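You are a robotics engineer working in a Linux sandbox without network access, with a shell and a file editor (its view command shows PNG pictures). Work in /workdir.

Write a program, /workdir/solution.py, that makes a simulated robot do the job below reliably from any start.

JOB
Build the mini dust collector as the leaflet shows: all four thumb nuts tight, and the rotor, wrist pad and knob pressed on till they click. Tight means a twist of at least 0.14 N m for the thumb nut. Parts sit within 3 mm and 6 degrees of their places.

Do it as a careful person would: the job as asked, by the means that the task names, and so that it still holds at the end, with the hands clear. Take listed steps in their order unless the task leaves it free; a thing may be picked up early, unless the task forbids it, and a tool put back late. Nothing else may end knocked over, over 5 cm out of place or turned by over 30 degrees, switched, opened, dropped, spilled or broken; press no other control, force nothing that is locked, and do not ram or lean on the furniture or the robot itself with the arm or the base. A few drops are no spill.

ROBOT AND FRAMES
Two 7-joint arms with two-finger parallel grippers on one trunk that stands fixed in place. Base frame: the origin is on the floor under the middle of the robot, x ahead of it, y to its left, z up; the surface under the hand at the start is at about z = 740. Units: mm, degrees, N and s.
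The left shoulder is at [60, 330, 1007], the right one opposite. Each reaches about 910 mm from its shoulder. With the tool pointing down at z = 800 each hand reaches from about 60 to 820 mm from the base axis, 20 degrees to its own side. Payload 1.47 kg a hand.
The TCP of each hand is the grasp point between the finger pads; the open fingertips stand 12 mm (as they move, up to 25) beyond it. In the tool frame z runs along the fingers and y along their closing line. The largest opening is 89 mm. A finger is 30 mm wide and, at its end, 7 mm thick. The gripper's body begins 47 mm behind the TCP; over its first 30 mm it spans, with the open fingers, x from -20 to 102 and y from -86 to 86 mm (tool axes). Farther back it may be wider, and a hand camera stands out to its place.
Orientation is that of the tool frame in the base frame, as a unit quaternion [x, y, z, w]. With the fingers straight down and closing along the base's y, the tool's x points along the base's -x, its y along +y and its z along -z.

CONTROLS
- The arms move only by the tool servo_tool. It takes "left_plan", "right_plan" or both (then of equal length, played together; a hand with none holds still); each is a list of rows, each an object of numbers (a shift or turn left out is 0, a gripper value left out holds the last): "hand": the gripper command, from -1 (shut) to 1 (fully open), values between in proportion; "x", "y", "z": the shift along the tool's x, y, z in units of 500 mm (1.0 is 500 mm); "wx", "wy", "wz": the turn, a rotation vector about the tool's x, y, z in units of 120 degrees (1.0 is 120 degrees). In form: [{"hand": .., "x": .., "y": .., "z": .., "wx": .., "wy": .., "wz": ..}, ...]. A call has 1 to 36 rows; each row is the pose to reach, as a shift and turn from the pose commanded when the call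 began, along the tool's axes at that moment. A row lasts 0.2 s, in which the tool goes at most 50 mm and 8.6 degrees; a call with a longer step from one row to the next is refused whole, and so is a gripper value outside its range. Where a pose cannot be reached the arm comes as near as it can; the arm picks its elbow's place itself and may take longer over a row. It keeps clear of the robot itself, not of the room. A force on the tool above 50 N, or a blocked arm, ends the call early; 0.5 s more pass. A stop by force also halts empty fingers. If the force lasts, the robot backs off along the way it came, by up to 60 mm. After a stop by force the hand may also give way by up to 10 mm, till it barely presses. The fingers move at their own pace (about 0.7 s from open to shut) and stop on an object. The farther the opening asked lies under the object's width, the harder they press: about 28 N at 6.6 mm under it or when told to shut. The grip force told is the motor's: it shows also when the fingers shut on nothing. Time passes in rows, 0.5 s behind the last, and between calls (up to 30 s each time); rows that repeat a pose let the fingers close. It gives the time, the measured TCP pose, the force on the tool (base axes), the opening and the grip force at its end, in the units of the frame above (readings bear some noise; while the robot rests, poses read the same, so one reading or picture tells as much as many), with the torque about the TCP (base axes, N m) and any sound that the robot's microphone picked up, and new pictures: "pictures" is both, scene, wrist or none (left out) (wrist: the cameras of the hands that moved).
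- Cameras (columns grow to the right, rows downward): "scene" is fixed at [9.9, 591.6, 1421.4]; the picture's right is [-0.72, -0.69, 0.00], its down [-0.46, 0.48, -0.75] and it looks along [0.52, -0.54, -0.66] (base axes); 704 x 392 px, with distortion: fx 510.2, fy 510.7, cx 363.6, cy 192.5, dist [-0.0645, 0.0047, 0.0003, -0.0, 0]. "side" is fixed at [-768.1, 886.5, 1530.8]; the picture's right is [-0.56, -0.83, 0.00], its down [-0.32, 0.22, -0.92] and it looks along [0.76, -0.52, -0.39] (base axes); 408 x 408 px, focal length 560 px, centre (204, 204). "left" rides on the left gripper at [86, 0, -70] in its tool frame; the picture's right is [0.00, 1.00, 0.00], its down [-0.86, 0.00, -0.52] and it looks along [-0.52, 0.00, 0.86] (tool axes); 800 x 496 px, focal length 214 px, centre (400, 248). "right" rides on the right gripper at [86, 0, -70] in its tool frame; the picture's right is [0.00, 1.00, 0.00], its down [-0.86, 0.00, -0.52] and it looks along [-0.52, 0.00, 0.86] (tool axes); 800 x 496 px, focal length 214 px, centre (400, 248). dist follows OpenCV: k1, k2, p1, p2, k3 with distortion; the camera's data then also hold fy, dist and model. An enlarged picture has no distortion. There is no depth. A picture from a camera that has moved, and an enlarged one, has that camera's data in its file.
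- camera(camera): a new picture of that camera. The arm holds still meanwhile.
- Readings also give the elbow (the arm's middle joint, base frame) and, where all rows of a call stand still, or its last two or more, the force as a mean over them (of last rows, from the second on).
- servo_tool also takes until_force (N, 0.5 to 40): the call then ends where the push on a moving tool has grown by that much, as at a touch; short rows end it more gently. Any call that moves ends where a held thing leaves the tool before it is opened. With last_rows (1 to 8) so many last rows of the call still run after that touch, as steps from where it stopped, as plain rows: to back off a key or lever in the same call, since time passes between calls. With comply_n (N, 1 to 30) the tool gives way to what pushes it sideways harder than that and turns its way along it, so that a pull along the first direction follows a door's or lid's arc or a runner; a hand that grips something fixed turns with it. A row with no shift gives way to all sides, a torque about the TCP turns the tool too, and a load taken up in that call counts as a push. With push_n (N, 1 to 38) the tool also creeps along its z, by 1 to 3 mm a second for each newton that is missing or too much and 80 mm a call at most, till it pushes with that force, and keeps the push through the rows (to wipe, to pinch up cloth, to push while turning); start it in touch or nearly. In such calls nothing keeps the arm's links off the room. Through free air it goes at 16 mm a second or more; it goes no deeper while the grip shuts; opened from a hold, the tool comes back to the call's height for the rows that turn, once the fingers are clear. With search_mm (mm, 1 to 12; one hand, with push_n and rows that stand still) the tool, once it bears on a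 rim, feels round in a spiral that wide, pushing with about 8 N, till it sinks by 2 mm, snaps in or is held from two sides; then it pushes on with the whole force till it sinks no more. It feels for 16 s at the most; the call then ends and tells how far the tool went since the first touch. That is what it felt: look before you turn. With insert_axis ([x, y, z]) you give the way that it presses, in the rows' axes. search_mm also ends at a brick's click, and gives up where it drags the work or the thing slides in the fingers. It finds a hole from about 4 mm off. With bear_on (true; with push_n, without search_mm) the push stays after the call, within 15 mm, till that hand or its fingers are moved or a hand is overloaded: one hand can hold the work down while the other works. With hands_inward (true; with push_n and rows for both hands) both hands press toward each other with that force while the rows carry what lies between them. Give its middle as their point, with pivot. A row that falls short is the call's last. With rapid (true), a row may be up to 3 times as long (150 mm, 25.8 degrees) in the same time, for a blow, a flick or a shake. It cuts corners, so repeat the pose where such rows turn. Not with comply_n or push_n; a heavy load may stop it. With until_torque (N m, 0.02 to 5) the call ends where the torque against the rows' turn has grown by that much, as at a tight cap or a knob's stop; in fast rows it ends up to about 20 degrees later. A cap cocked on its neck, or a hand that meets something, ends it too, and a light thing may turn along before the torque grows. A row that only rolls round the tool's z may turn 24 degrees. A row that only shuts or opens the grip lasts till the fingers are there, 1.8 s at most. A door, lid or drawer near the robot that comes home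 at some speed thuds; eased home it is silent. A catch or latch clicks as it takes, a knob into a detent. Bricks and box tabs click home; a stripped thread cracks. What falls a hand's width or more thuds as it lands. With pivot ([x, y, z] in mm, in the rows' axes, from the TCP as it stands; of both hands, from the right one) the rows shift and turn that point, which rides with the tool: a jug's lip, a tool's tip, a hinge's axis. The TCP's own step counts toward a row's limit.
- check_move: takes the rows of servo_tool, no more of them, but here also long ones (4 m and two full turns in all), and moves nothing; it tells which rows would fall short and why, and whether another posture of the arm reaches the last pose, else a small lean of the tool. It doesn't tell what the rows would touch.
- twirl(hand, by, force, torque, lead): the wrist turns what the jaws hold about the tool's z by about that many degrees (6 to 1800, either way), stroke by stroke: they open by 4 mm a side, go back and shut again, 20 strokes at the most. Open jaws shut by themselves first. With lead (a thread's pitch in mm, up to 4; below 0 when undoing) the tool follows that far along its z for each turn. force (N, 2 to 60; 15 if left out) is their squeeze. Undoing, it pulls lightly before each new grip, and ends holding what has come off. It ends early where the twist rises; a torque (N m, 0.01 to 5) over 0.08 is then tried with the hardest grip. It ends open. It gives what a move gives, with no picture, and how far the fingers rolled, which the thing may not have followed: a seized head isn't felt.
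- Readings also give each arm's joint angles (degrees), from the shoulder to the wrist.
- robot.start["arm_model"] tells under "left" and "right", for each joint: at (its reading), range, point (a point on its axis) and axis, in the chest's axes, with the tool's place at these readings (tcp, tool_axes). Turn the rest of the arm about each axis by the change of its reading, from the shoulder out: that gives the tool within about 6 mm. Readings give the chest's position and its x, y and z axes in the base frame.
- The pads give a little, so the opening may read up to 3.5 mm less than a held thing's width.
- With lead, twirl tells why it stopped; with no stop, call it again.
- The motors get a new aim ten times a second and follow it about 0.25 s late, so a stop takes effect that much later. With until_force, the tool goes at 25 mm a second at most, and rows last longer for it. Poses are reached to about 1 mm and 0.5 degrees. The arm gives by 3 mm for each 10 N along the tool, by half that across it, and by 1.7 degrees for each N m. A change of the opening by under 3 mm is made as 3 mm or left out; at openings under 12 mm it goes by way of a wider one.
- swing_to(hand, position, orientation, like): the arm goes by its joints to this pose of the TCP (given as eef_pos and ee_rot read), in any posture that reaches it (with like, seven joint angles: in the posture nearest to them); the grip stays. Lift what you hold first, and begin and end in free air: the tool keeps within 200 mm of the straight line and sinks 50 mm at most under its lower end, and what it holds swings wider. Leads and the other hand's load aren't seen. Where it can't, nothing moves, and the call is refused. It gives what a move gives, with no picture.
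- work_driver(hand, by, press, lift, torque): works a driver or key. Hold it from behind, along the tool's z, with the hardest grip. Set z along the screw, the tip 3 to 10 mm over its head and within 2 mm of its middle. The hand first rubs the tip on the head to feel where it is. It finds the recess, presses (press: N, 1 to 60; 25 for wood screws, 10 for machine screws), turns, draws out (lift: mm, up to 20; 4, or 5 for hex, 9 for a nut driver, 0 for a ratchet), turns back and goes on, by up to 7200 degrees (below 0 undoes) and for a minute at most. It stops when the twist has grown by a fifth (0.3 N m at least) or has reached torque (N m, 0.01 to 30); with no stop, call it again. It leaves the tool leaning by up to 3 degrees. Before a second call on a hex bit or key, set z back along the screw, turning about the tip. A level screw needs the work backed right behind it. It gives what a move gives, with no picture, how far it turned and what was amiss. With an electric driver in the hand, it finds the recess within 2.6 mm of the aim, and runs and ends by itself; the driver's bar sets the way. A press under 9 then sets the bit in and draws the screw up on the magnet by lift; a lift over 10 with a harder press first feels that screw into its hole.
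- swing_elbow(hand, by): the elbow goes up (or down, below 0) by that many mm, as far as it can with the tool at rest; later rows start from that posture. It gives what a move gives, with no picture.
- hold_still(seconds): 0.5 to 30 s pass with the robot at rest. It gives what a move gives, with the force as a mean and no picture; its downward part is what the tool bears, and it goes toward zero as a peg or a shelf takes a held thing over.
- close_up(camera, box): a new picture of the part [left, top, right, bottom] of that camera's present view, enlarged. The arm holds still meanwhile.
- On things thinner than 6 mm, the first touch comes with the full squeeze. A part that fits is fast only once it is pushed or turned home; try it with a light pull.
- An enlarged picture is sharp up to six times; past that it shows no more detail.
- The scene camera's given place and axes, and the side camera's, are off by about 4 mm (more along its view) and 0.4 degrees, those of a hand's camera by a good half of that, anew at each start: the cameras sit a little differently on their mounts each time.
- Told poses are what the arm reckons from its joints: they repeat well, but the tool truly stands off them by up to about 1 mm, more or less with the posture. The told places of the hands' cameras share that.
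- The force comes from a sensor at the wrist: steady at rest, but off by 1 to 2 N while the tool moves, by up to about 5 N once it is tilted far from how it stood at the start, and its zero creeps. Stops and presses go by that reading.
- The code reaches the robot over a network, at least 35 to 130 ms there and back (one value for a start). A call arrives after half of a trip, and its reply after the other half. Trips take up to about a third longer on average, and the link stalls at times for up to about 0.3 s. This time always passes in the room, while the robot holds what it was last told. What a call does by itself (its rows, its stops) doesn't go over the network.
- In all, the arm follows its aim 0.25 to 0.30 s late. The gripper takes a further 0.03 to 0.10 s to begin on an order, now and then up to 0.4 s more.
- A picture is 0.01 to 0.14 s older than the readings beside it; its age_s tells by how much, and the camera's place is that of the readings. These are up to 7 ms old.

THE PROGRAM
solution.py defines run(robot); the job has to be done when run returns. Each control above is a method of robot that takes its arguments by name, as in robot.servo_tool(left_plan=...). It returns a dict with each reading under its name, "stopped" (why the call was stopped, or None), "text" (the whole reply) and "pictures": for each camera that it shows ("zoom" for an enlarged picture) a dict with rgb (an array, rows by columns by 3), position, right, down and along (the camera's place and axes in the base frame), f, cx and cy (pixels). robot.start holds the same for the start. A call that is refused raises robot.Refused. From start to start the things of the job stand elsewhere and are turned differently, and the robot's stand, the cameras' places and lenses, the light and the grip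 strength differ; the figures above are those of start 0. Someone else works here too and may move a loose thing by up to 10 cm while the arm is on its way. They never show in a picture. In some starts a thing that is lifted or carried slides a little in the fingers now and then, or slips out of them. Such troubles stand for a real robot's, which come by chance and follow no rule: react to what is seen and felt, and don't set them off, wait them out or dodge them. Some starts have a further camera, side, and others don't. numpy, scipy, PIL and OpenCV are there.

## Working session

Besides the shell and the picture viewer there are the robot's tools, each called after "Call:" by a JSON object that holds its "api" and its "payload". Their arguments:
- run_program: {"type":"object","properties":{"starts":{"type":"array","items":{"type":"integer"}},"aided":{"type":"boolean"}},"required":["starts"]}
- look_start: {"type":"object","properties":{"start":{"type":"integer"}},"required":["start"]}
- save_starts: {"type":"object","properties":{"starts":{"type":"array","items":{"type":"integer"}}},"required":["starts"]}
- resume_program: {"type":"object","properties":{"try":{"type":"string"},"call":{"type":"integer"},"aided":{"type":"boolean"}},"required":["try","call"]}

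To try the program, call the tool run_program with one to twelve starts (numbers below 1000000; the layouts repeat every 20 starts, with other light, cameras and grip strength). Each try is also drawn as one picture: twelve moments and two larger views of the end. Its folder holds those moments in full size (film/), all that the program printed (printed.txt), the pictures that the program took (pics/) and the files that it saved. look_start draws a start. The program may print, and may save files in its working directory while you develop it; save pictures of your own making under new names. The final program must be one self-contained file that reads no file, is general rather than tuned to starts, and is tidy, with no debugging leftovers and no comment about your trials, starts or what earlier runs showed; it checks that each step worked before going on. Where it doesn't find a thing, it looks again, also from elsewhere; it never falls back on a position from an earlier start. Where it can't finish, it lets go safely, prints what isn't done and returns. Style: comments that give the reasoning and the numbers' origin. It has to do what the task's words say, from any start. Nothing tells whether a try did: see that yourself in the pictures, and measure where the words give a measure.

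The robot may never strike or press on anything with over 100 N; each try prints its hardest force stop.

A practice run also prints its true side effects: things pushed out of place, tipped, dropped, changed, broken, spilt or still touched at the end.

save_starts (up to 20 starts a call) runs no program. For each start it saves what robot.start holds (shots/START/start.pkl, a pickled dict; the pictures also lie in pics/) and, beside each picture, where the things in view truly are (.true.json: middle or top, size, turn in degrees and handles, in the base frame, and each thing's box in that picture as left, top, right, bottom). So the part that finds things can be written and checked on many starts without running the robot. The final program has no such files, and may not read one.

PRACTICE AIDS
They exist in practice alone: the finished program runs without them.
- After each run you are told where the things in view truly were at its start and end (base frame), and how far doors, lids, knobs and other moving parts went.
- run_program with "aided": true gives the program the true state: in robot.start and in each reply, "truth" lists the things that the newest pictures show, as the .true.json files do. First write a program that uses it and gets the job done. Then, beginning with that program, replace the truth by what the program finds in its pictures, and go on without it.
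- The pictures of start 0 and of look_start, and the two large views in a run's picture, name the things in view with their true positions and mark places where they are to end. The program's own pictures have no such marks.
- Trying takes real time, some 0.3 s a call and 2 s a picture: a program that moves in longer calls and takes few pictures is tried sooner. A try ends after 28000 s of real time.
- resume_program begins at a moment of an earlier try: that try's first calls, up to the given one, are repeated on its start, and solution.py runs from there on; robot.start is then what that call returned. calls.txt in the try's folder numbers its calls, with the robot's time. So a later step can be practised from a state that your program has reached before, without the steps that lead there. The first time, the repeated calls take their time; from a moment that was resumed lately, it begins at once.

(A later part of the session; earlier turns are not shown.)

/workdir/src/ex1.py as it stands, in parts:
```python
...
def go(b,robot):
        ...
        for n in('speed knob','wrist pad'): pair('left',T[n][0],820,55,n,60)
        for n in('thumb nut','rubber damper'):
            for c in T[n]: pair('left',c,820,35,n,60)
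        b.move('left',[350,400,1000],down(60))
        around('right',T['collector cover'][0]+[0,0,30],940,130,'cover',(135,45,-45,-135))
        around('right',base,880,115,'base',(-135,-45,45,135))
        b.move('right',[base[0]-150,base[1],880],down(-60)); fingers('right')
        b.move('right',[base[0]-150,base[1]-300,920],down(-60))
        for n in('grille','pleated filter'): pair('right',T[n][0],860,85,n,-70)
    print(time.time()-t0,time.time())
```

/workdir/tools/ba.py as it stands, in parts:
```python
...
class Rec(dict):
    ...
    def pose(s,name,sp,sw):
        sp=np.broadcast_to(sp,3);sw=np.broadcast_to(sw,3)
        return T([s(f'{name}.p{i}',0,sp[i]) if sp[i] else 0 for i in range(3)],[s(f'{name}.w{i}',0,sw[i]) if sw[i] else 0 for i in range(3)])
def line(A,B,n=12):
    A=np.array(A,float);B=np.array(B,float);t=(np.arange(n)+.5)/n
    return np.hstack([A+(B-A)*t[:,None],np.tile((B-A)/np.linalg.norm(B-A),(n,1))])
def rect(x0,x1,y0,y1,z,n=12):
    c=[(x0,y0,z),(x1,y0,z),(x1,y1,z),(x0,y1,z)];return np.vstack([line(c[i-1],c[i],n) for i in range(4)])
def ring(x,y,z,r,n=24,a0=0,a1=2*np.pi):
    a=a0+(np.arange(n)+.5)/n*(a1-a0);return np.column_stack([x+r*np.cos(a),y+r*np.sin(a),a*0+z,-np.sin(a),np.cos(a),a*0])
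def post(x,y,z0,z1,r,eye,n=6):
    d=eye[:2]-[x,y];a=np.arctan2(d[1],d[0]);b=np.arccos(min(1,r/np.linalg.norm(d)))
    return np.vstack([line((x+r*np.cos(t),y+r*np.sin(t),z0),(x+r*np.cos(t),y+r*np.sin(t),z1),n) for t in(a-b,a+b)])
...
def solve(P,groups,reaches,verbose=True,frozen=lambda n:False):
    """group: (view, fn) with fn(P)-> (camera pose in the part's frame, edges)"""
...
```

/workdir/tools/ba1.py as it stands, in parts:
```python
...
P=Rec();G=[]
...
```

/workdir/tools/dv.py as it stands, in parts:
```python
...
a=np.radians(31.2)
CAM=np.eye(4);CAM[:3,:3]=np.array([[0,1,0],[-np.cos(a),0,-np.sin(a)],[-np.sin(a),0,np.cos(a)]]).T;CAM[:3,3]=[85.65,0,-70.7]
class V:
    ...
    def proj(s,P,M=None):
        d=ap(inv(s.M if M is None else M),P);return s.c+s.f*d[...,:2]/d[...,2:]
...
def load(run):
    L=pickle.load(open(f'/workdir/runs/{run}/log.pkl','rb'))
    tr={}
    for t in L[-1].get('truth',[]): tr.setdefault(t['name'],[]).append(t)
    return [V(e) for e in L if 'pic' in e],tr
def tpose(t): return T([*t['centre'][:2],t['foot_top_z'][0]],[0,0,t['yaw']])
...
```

```bash
cd /workdir
python3 - <<'E'
import sys;sys.path.insert(0,'tools')
from dv import *
ims=[]
for s,n,ix in[(14,'thumb nut',(0,1,2)),(19,'rubber damper',(0,1,4,5)),(3,'speed knob',(0,1)),(3,'wrist pad',(0,)),(7,'speed knob',(0,)),(1,'rubber damper',(4,))]:
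    vs,tr=load(f'006_start{s}');vs=[v for v in vs if v.e['name']==n]
    ims+=[(255*(vs[i].rgb[:,152:648,::-1]/255)**.75).astype('uint8') for i in ix]
cv2.imwrite('pics/a.png',cv2.resize(np.vstack([np.hstack(ims[i:i+4]) for i in(0,4,8)]),None,fx=.8,fy=.8,interpolation=cv2.INTER_AREA))
E
```

```text
(no output)
```

View /workdir/pics/a.png

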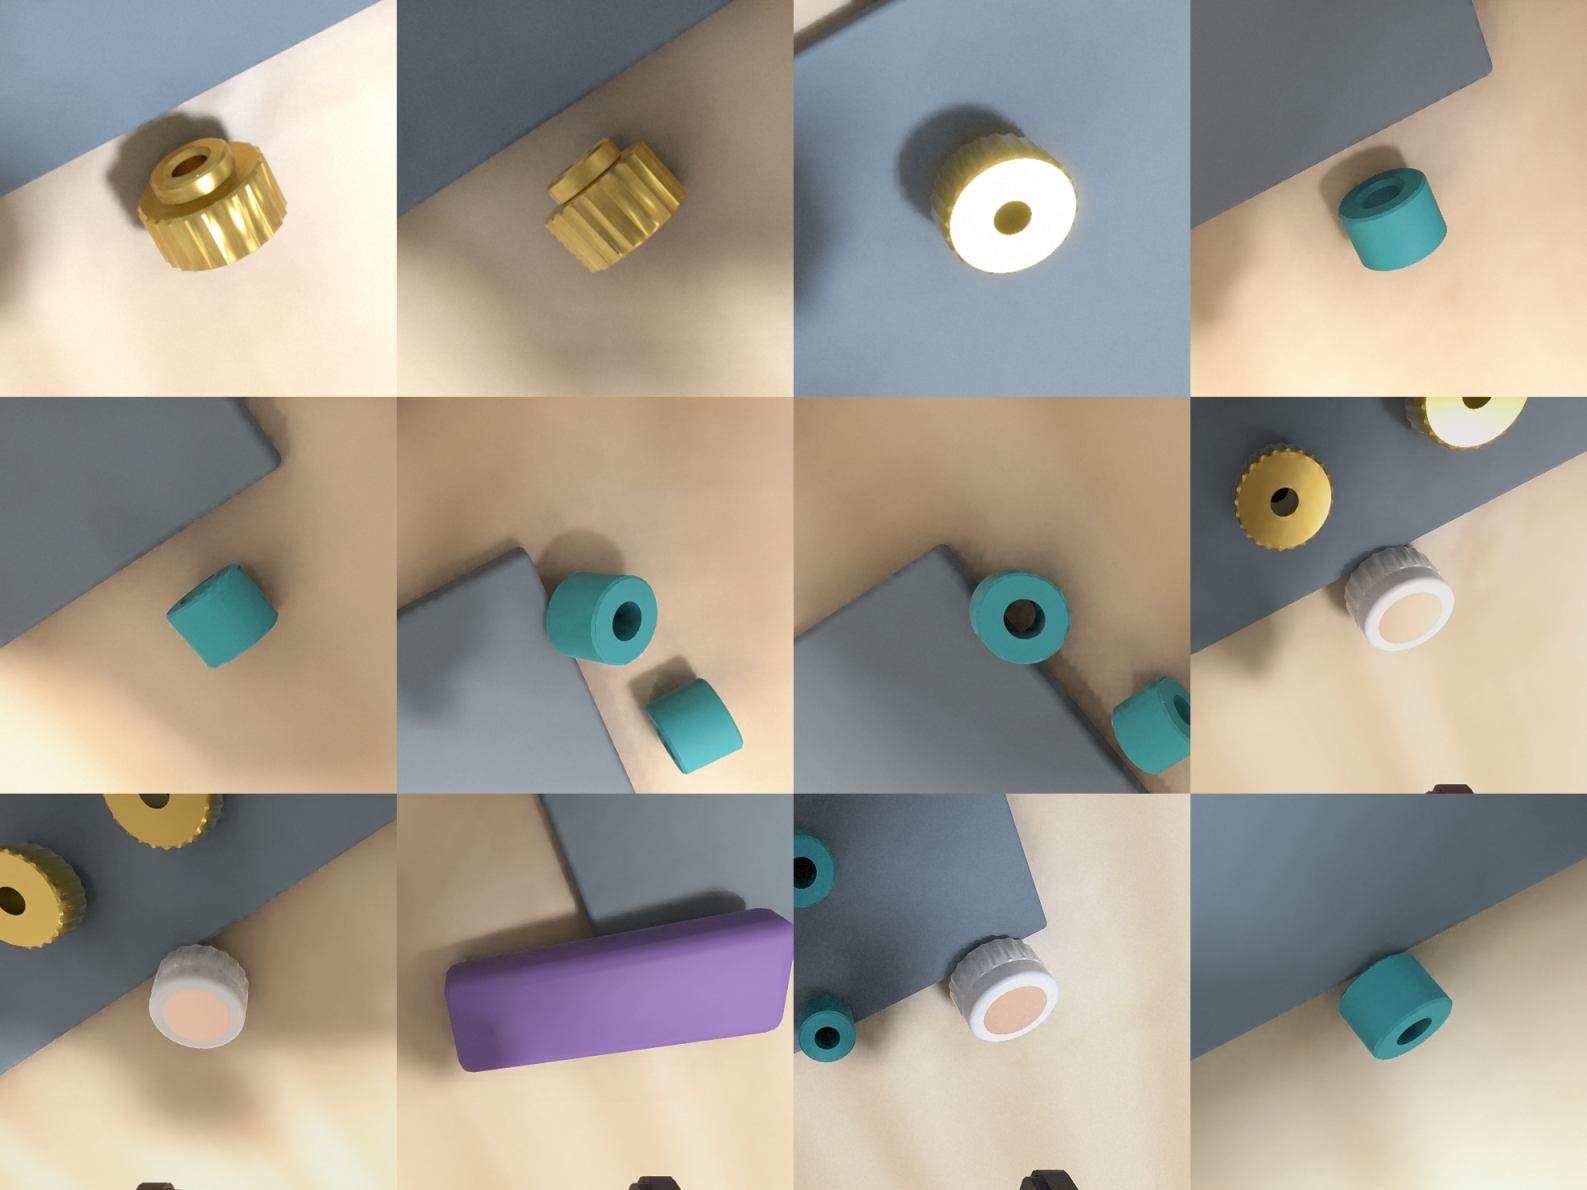

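```bash
cd /workdir/tools; cat > ba5.py <<'E'
from ba4 import *
P.update(pickle.load(open('/workdir/pics/ba4.pkl','rb')))
solve(P,F,[2,2],frozen=lambda n:n[0]=='f',verbose=False)
def base(P,eye):
    h=P('base.h',6,2);s=P('base.s',41.25,1);c=P('base.c',22,1);r=P('base.r',3,1)
    E=[rect(-70,70,-92.5,92.5,h,25),rect(-P('base.bx',32),P('base.bx',32),P('base.by0',-74),P('base.by1',-42),P('base.bz',20))]
    for i in(-1,1):
        for j in(-1,1): E+=[post(i*s,c+j*s,14,48,r,eye,10),arc(i*s,c+j*s,P('base.bossz',8),P('base.bossr',7),eye,half=2)]
    return np.vstack(E)
def grille(P,eye):
    a=P('gr.a',56,1);h=P('gr.h',3,2);b=P('gr.b',7,1)
    return np.vstack([rect(-a,a,-a,a,h,25),rect(-P('gr.i',51.5),P('gr.i',51.5),-P('gr.i',51.5),P('gr.i',51.5),h,25)]+[line((s*b,t*20,h),(s*b,t*50,h)) for s in(-1,1) for t in(-1,1)])
def filt(P,eye):
    a=P('fi.a',56,1);i=P('fi.i',52,1);b=P('fi.b',6,1)
    return np.vstack([rect(-a,a,-a,a,13,25),rect(-i,-b,-i,i,13),rect(b,i,-i,i,13)])
def rotor(P,eye): return np.vstack([ring(0,0,28,P('ro.dot',9),30),post(0,0,16,25,P('ro.r',17),eye),arc(0,0,27,P('ro.top',16.3),eye,False)])
def knob(P,eye): return np.vstack([ring(0,0,16,P('kn.dot',8),30),post(0,0,10,14,P('kn.r',11.5),eye),arc(0,0,15.5,P('kn.top',11),eye,False)])
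def nut(P,eye): return np.vstack([ring(0,0,16,P('nu.hole',3),20),post(0,0,5,15,P('nu.r',11),eye),ring(0,0,16,P('nu.top',10.5),40)])
def damper(P,eye): return np.vstack([ring(0,0,12,P('da.hole',3.5),20),post(0,0,2,10,P('da.r',8),eye),arc(0,0,12,P('da.top',7.7),eye,False),arc(0,0,0,P('da.bot',7.7),eye)])
def pad(P,eye): return rect(-P('pa.x',41),P('pa.x',41),-P('pa.y',14),P('pa.y',14),16)
K={'base':('collector base',base),'cover':('collector cover',cover),'frame':('fan frame',frame),'grille':('grille',grille),'pleated filter':('pleated filter',filt),'rotor':('fan rotor',rotor),'speed knob':('speed knob',knob),'thumb nut':('thumb nut',nut),'rubber damper':('rubber damper',damper),'wrist pad':('wrist pad',pad)}
GG={}
for s in S:
    vs,tr=load(f'006_start{s}');cnt={}
    for i,v in enumerate(vs):
        n=v.e['name']
        if n not in K: continue
        j=cnt.get(n,0);cnt[n]=j+1;j=j//2 if n in('thumb nut','rubber damper') else 0;t=tr[K[n][0]][j]
        if t['tilt'] or (s,n[0],j) in((1,'r',1),(11,'t',1),(15,'t',3)): continue
        def fn(P,s=s,i=i,v=v,n=n,t=t,j=j):
            M=inv(tpose(t)@P.pose(f'{s}{n}{j}',(.6,.6,.5),(0,0,.4)))@v.told@inv(CAM)@P.pose(f'{s}v{i}',.2,.03)@P.pose(f"{s}{v.e['cam']}",3,0)@CAM@P.pose(f"{s}{v.e['cam']}",0,.25)
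            return M,K[n][1](P,M[:3,3])
        GG.setdefault(n,[]).append((v,fn))
if __name__=='__main__':
  for n,g in GG.items():
    solve(P,g,[8,6,4,3,2,2],frozen=lambda n:'left' in n or 'right' in n,verbose=False)
  print({k:round(float(v),2) for k,v in P.items() if k[0].isalpha() and k[:2]!='f.'})
  pickle.dump(dict(P),open('/workdir/pics/ba5.pkl','wb'))
E
cat > tomo.py <<'E'
from ba5 import *
P.update(pickle.load(open('/workdir/pics/ba5.pkl','rb')))
def tomo(n,kind,ur,zr,ts,c=(0,0),mirror=False):
    s=(ur[1]-ur[0])/240;U,Z=np.meshgrid(ur[0]+np.arange(240)*s,zr-np.arange(180)*s);acc=0
    for v,fn in GG[n]:
        M,_=fn(P);gx=cv2.Sobel(v.im,-1,1,0)/8;gy=cv2.Sobel(v.im,-1,0,1)/8
        for m in((1,-1) if mirror else (1,)):
          a=0
          for t in ts:
            if kind=='x': X=np.stack([U*m,U*0+t,Z],-1);d=[0,1,0]
            elif kind=='y': X=np.stack([U*0+t,U*m,Z],-1);d=[1,0,0]
            else: X=np.stack([U*np.cos(t),U*np.sin(t),Z],-1);d=[-np.sin(t),np.cos(t),0]
            X=X+[*c,0];uv=v.proj(X,M);tt=v.proj(X[90,120]+np.array(d)*.01,M)-uv[90,120];tt/=np.linalg.norm(tt)
            g=cv2.remap(gx*tt[1]-gy*tt[0],uv.astype('f'),None,1)
            a=a+(g if kind!='r' else np.sqrt(np.linalg.norm(g,axis=2)))
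          acc=acc+(np.sqrt(np.linalg.norm(a,axis=2)) if kind!='r' else a)
        v._im=None
    im=cv2.resize(cv2.applyColorMap(cv2.normalize(acc,None,0,255,cv2.NORM_MINMAX).astype('uint8'),cv2.COLORMAP_INFERNO),None,fx=2,fy=2);s/=2
    st=2 if ur[1]-ur[0]<30 else 5
    for u in range(-100,100,st): x=int((u-ur[0])/s);cv2.line(im,(x,352),(x,360),(255,255,255));cv2.putText(im,str(u),(x-7,348),0,.35,(255,255,255))
    for z in range(0,100,st): y=int((zr-z)/s);cv2.line(im,(0,y),(8,y),(255,255,255));cv2.putText(im,str(z),(10,y+4),0,.35,(255,255,255))
    cv2.putText(im,n+' '+kind,(200,14),0,.5,(255,255,255));return im
R=np.arange(12)*np.pi/6;L=np.linspace
ims=[tomo('base','x',(52,76),17,L(-60,60,10),mirror=True),tomo('base','y',(74,98),17,L(-30,30,10),mirror=True),tomo('base','r',(-2,22),60,R,c=(41.25,-19.25)),tomo('cover','x',(40,76),74,L(-20,60,10),mirror=True),
tomo('cover','y',(-76,-52),84,L(-35,0,10)),tomo('cover','x',(-50,60),110,L(-65,-63,5)),tomo('frame','r',(0,32),22,R),tomo('grille','x',(-4,24),19,L(-10,10,10),mirror=True),
tomo('grille','y',(0,28),19,L(-3,3,5),mirror=True),tomo('pleated filter','x',(0,24),16,L(-40,40,20),mirror=True),tomo('rotor','r',(0,44),31,R),tomo('speed knob','r',(-2,24),18,R),
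tomo('thumb nut','r',(-2,24),18,R),tomo('rubber damper','r',(-2,22),16,R),tomo('wrist pad','y',(0,28),19,L(-30,30,10),mirror=True),tomo('wrist pad','x',(26,54),19,L(-8,8,10),mirror=True)]
cv2.imwrite('/workdir/pics/a.png',np.vstack([np.hstack(ims[i:i+4]) for i in range(0,16,4)]))
E
time python3 ba5.py; time python3 tomo.py
```

```text
{'frame.s': 41.24, 'frame.a': 48.79, 'frame.r': 3.76, 'frame.bore': 43.13, 'cover.h': 70.87, 'cover.win': 57.02, 'cover.wy': 22.02, 'ro.dot': 8.98, 'ro.r': 17.07, 'ro.top': 16.92, 'kn.dot': 8.44, 'kn.r': 12.12, 'kn.top': 11.69, 'pa.x': 41.29, 'pa.y': 14.02, 'nu.hole': 3.2, 'nu.r': 11.21, 'nu.top': 10.54, 'da.hole': 3.5, 'da.r': 8.01, 'da.top': 7.71, 'da.bot': 7.83, 'base.h': 8.15, 'base.s': 41.23, 'base.c': 22.04, 'base.r': 2.84, 'base.bx': 32.66, 'base.by0': -75.11, 'base.by1': -42.34, 'base.bz': 22.39, 'base.bossz': 9.59, 'base.bossr': 7.17, 'gr.a': 55.95, 'gr.h': 2.96, 'gr.b': 7.13, 'gr.i': 50.96, 'fi.a': 55.89, 'fi.i': 52.05, 'fi.b': 5.89}
real	0m10.493s
user	0m8.997s
sys	0m1.695s

real	0m34.849s
user	0m28.660s
sys	0m6.377s
```

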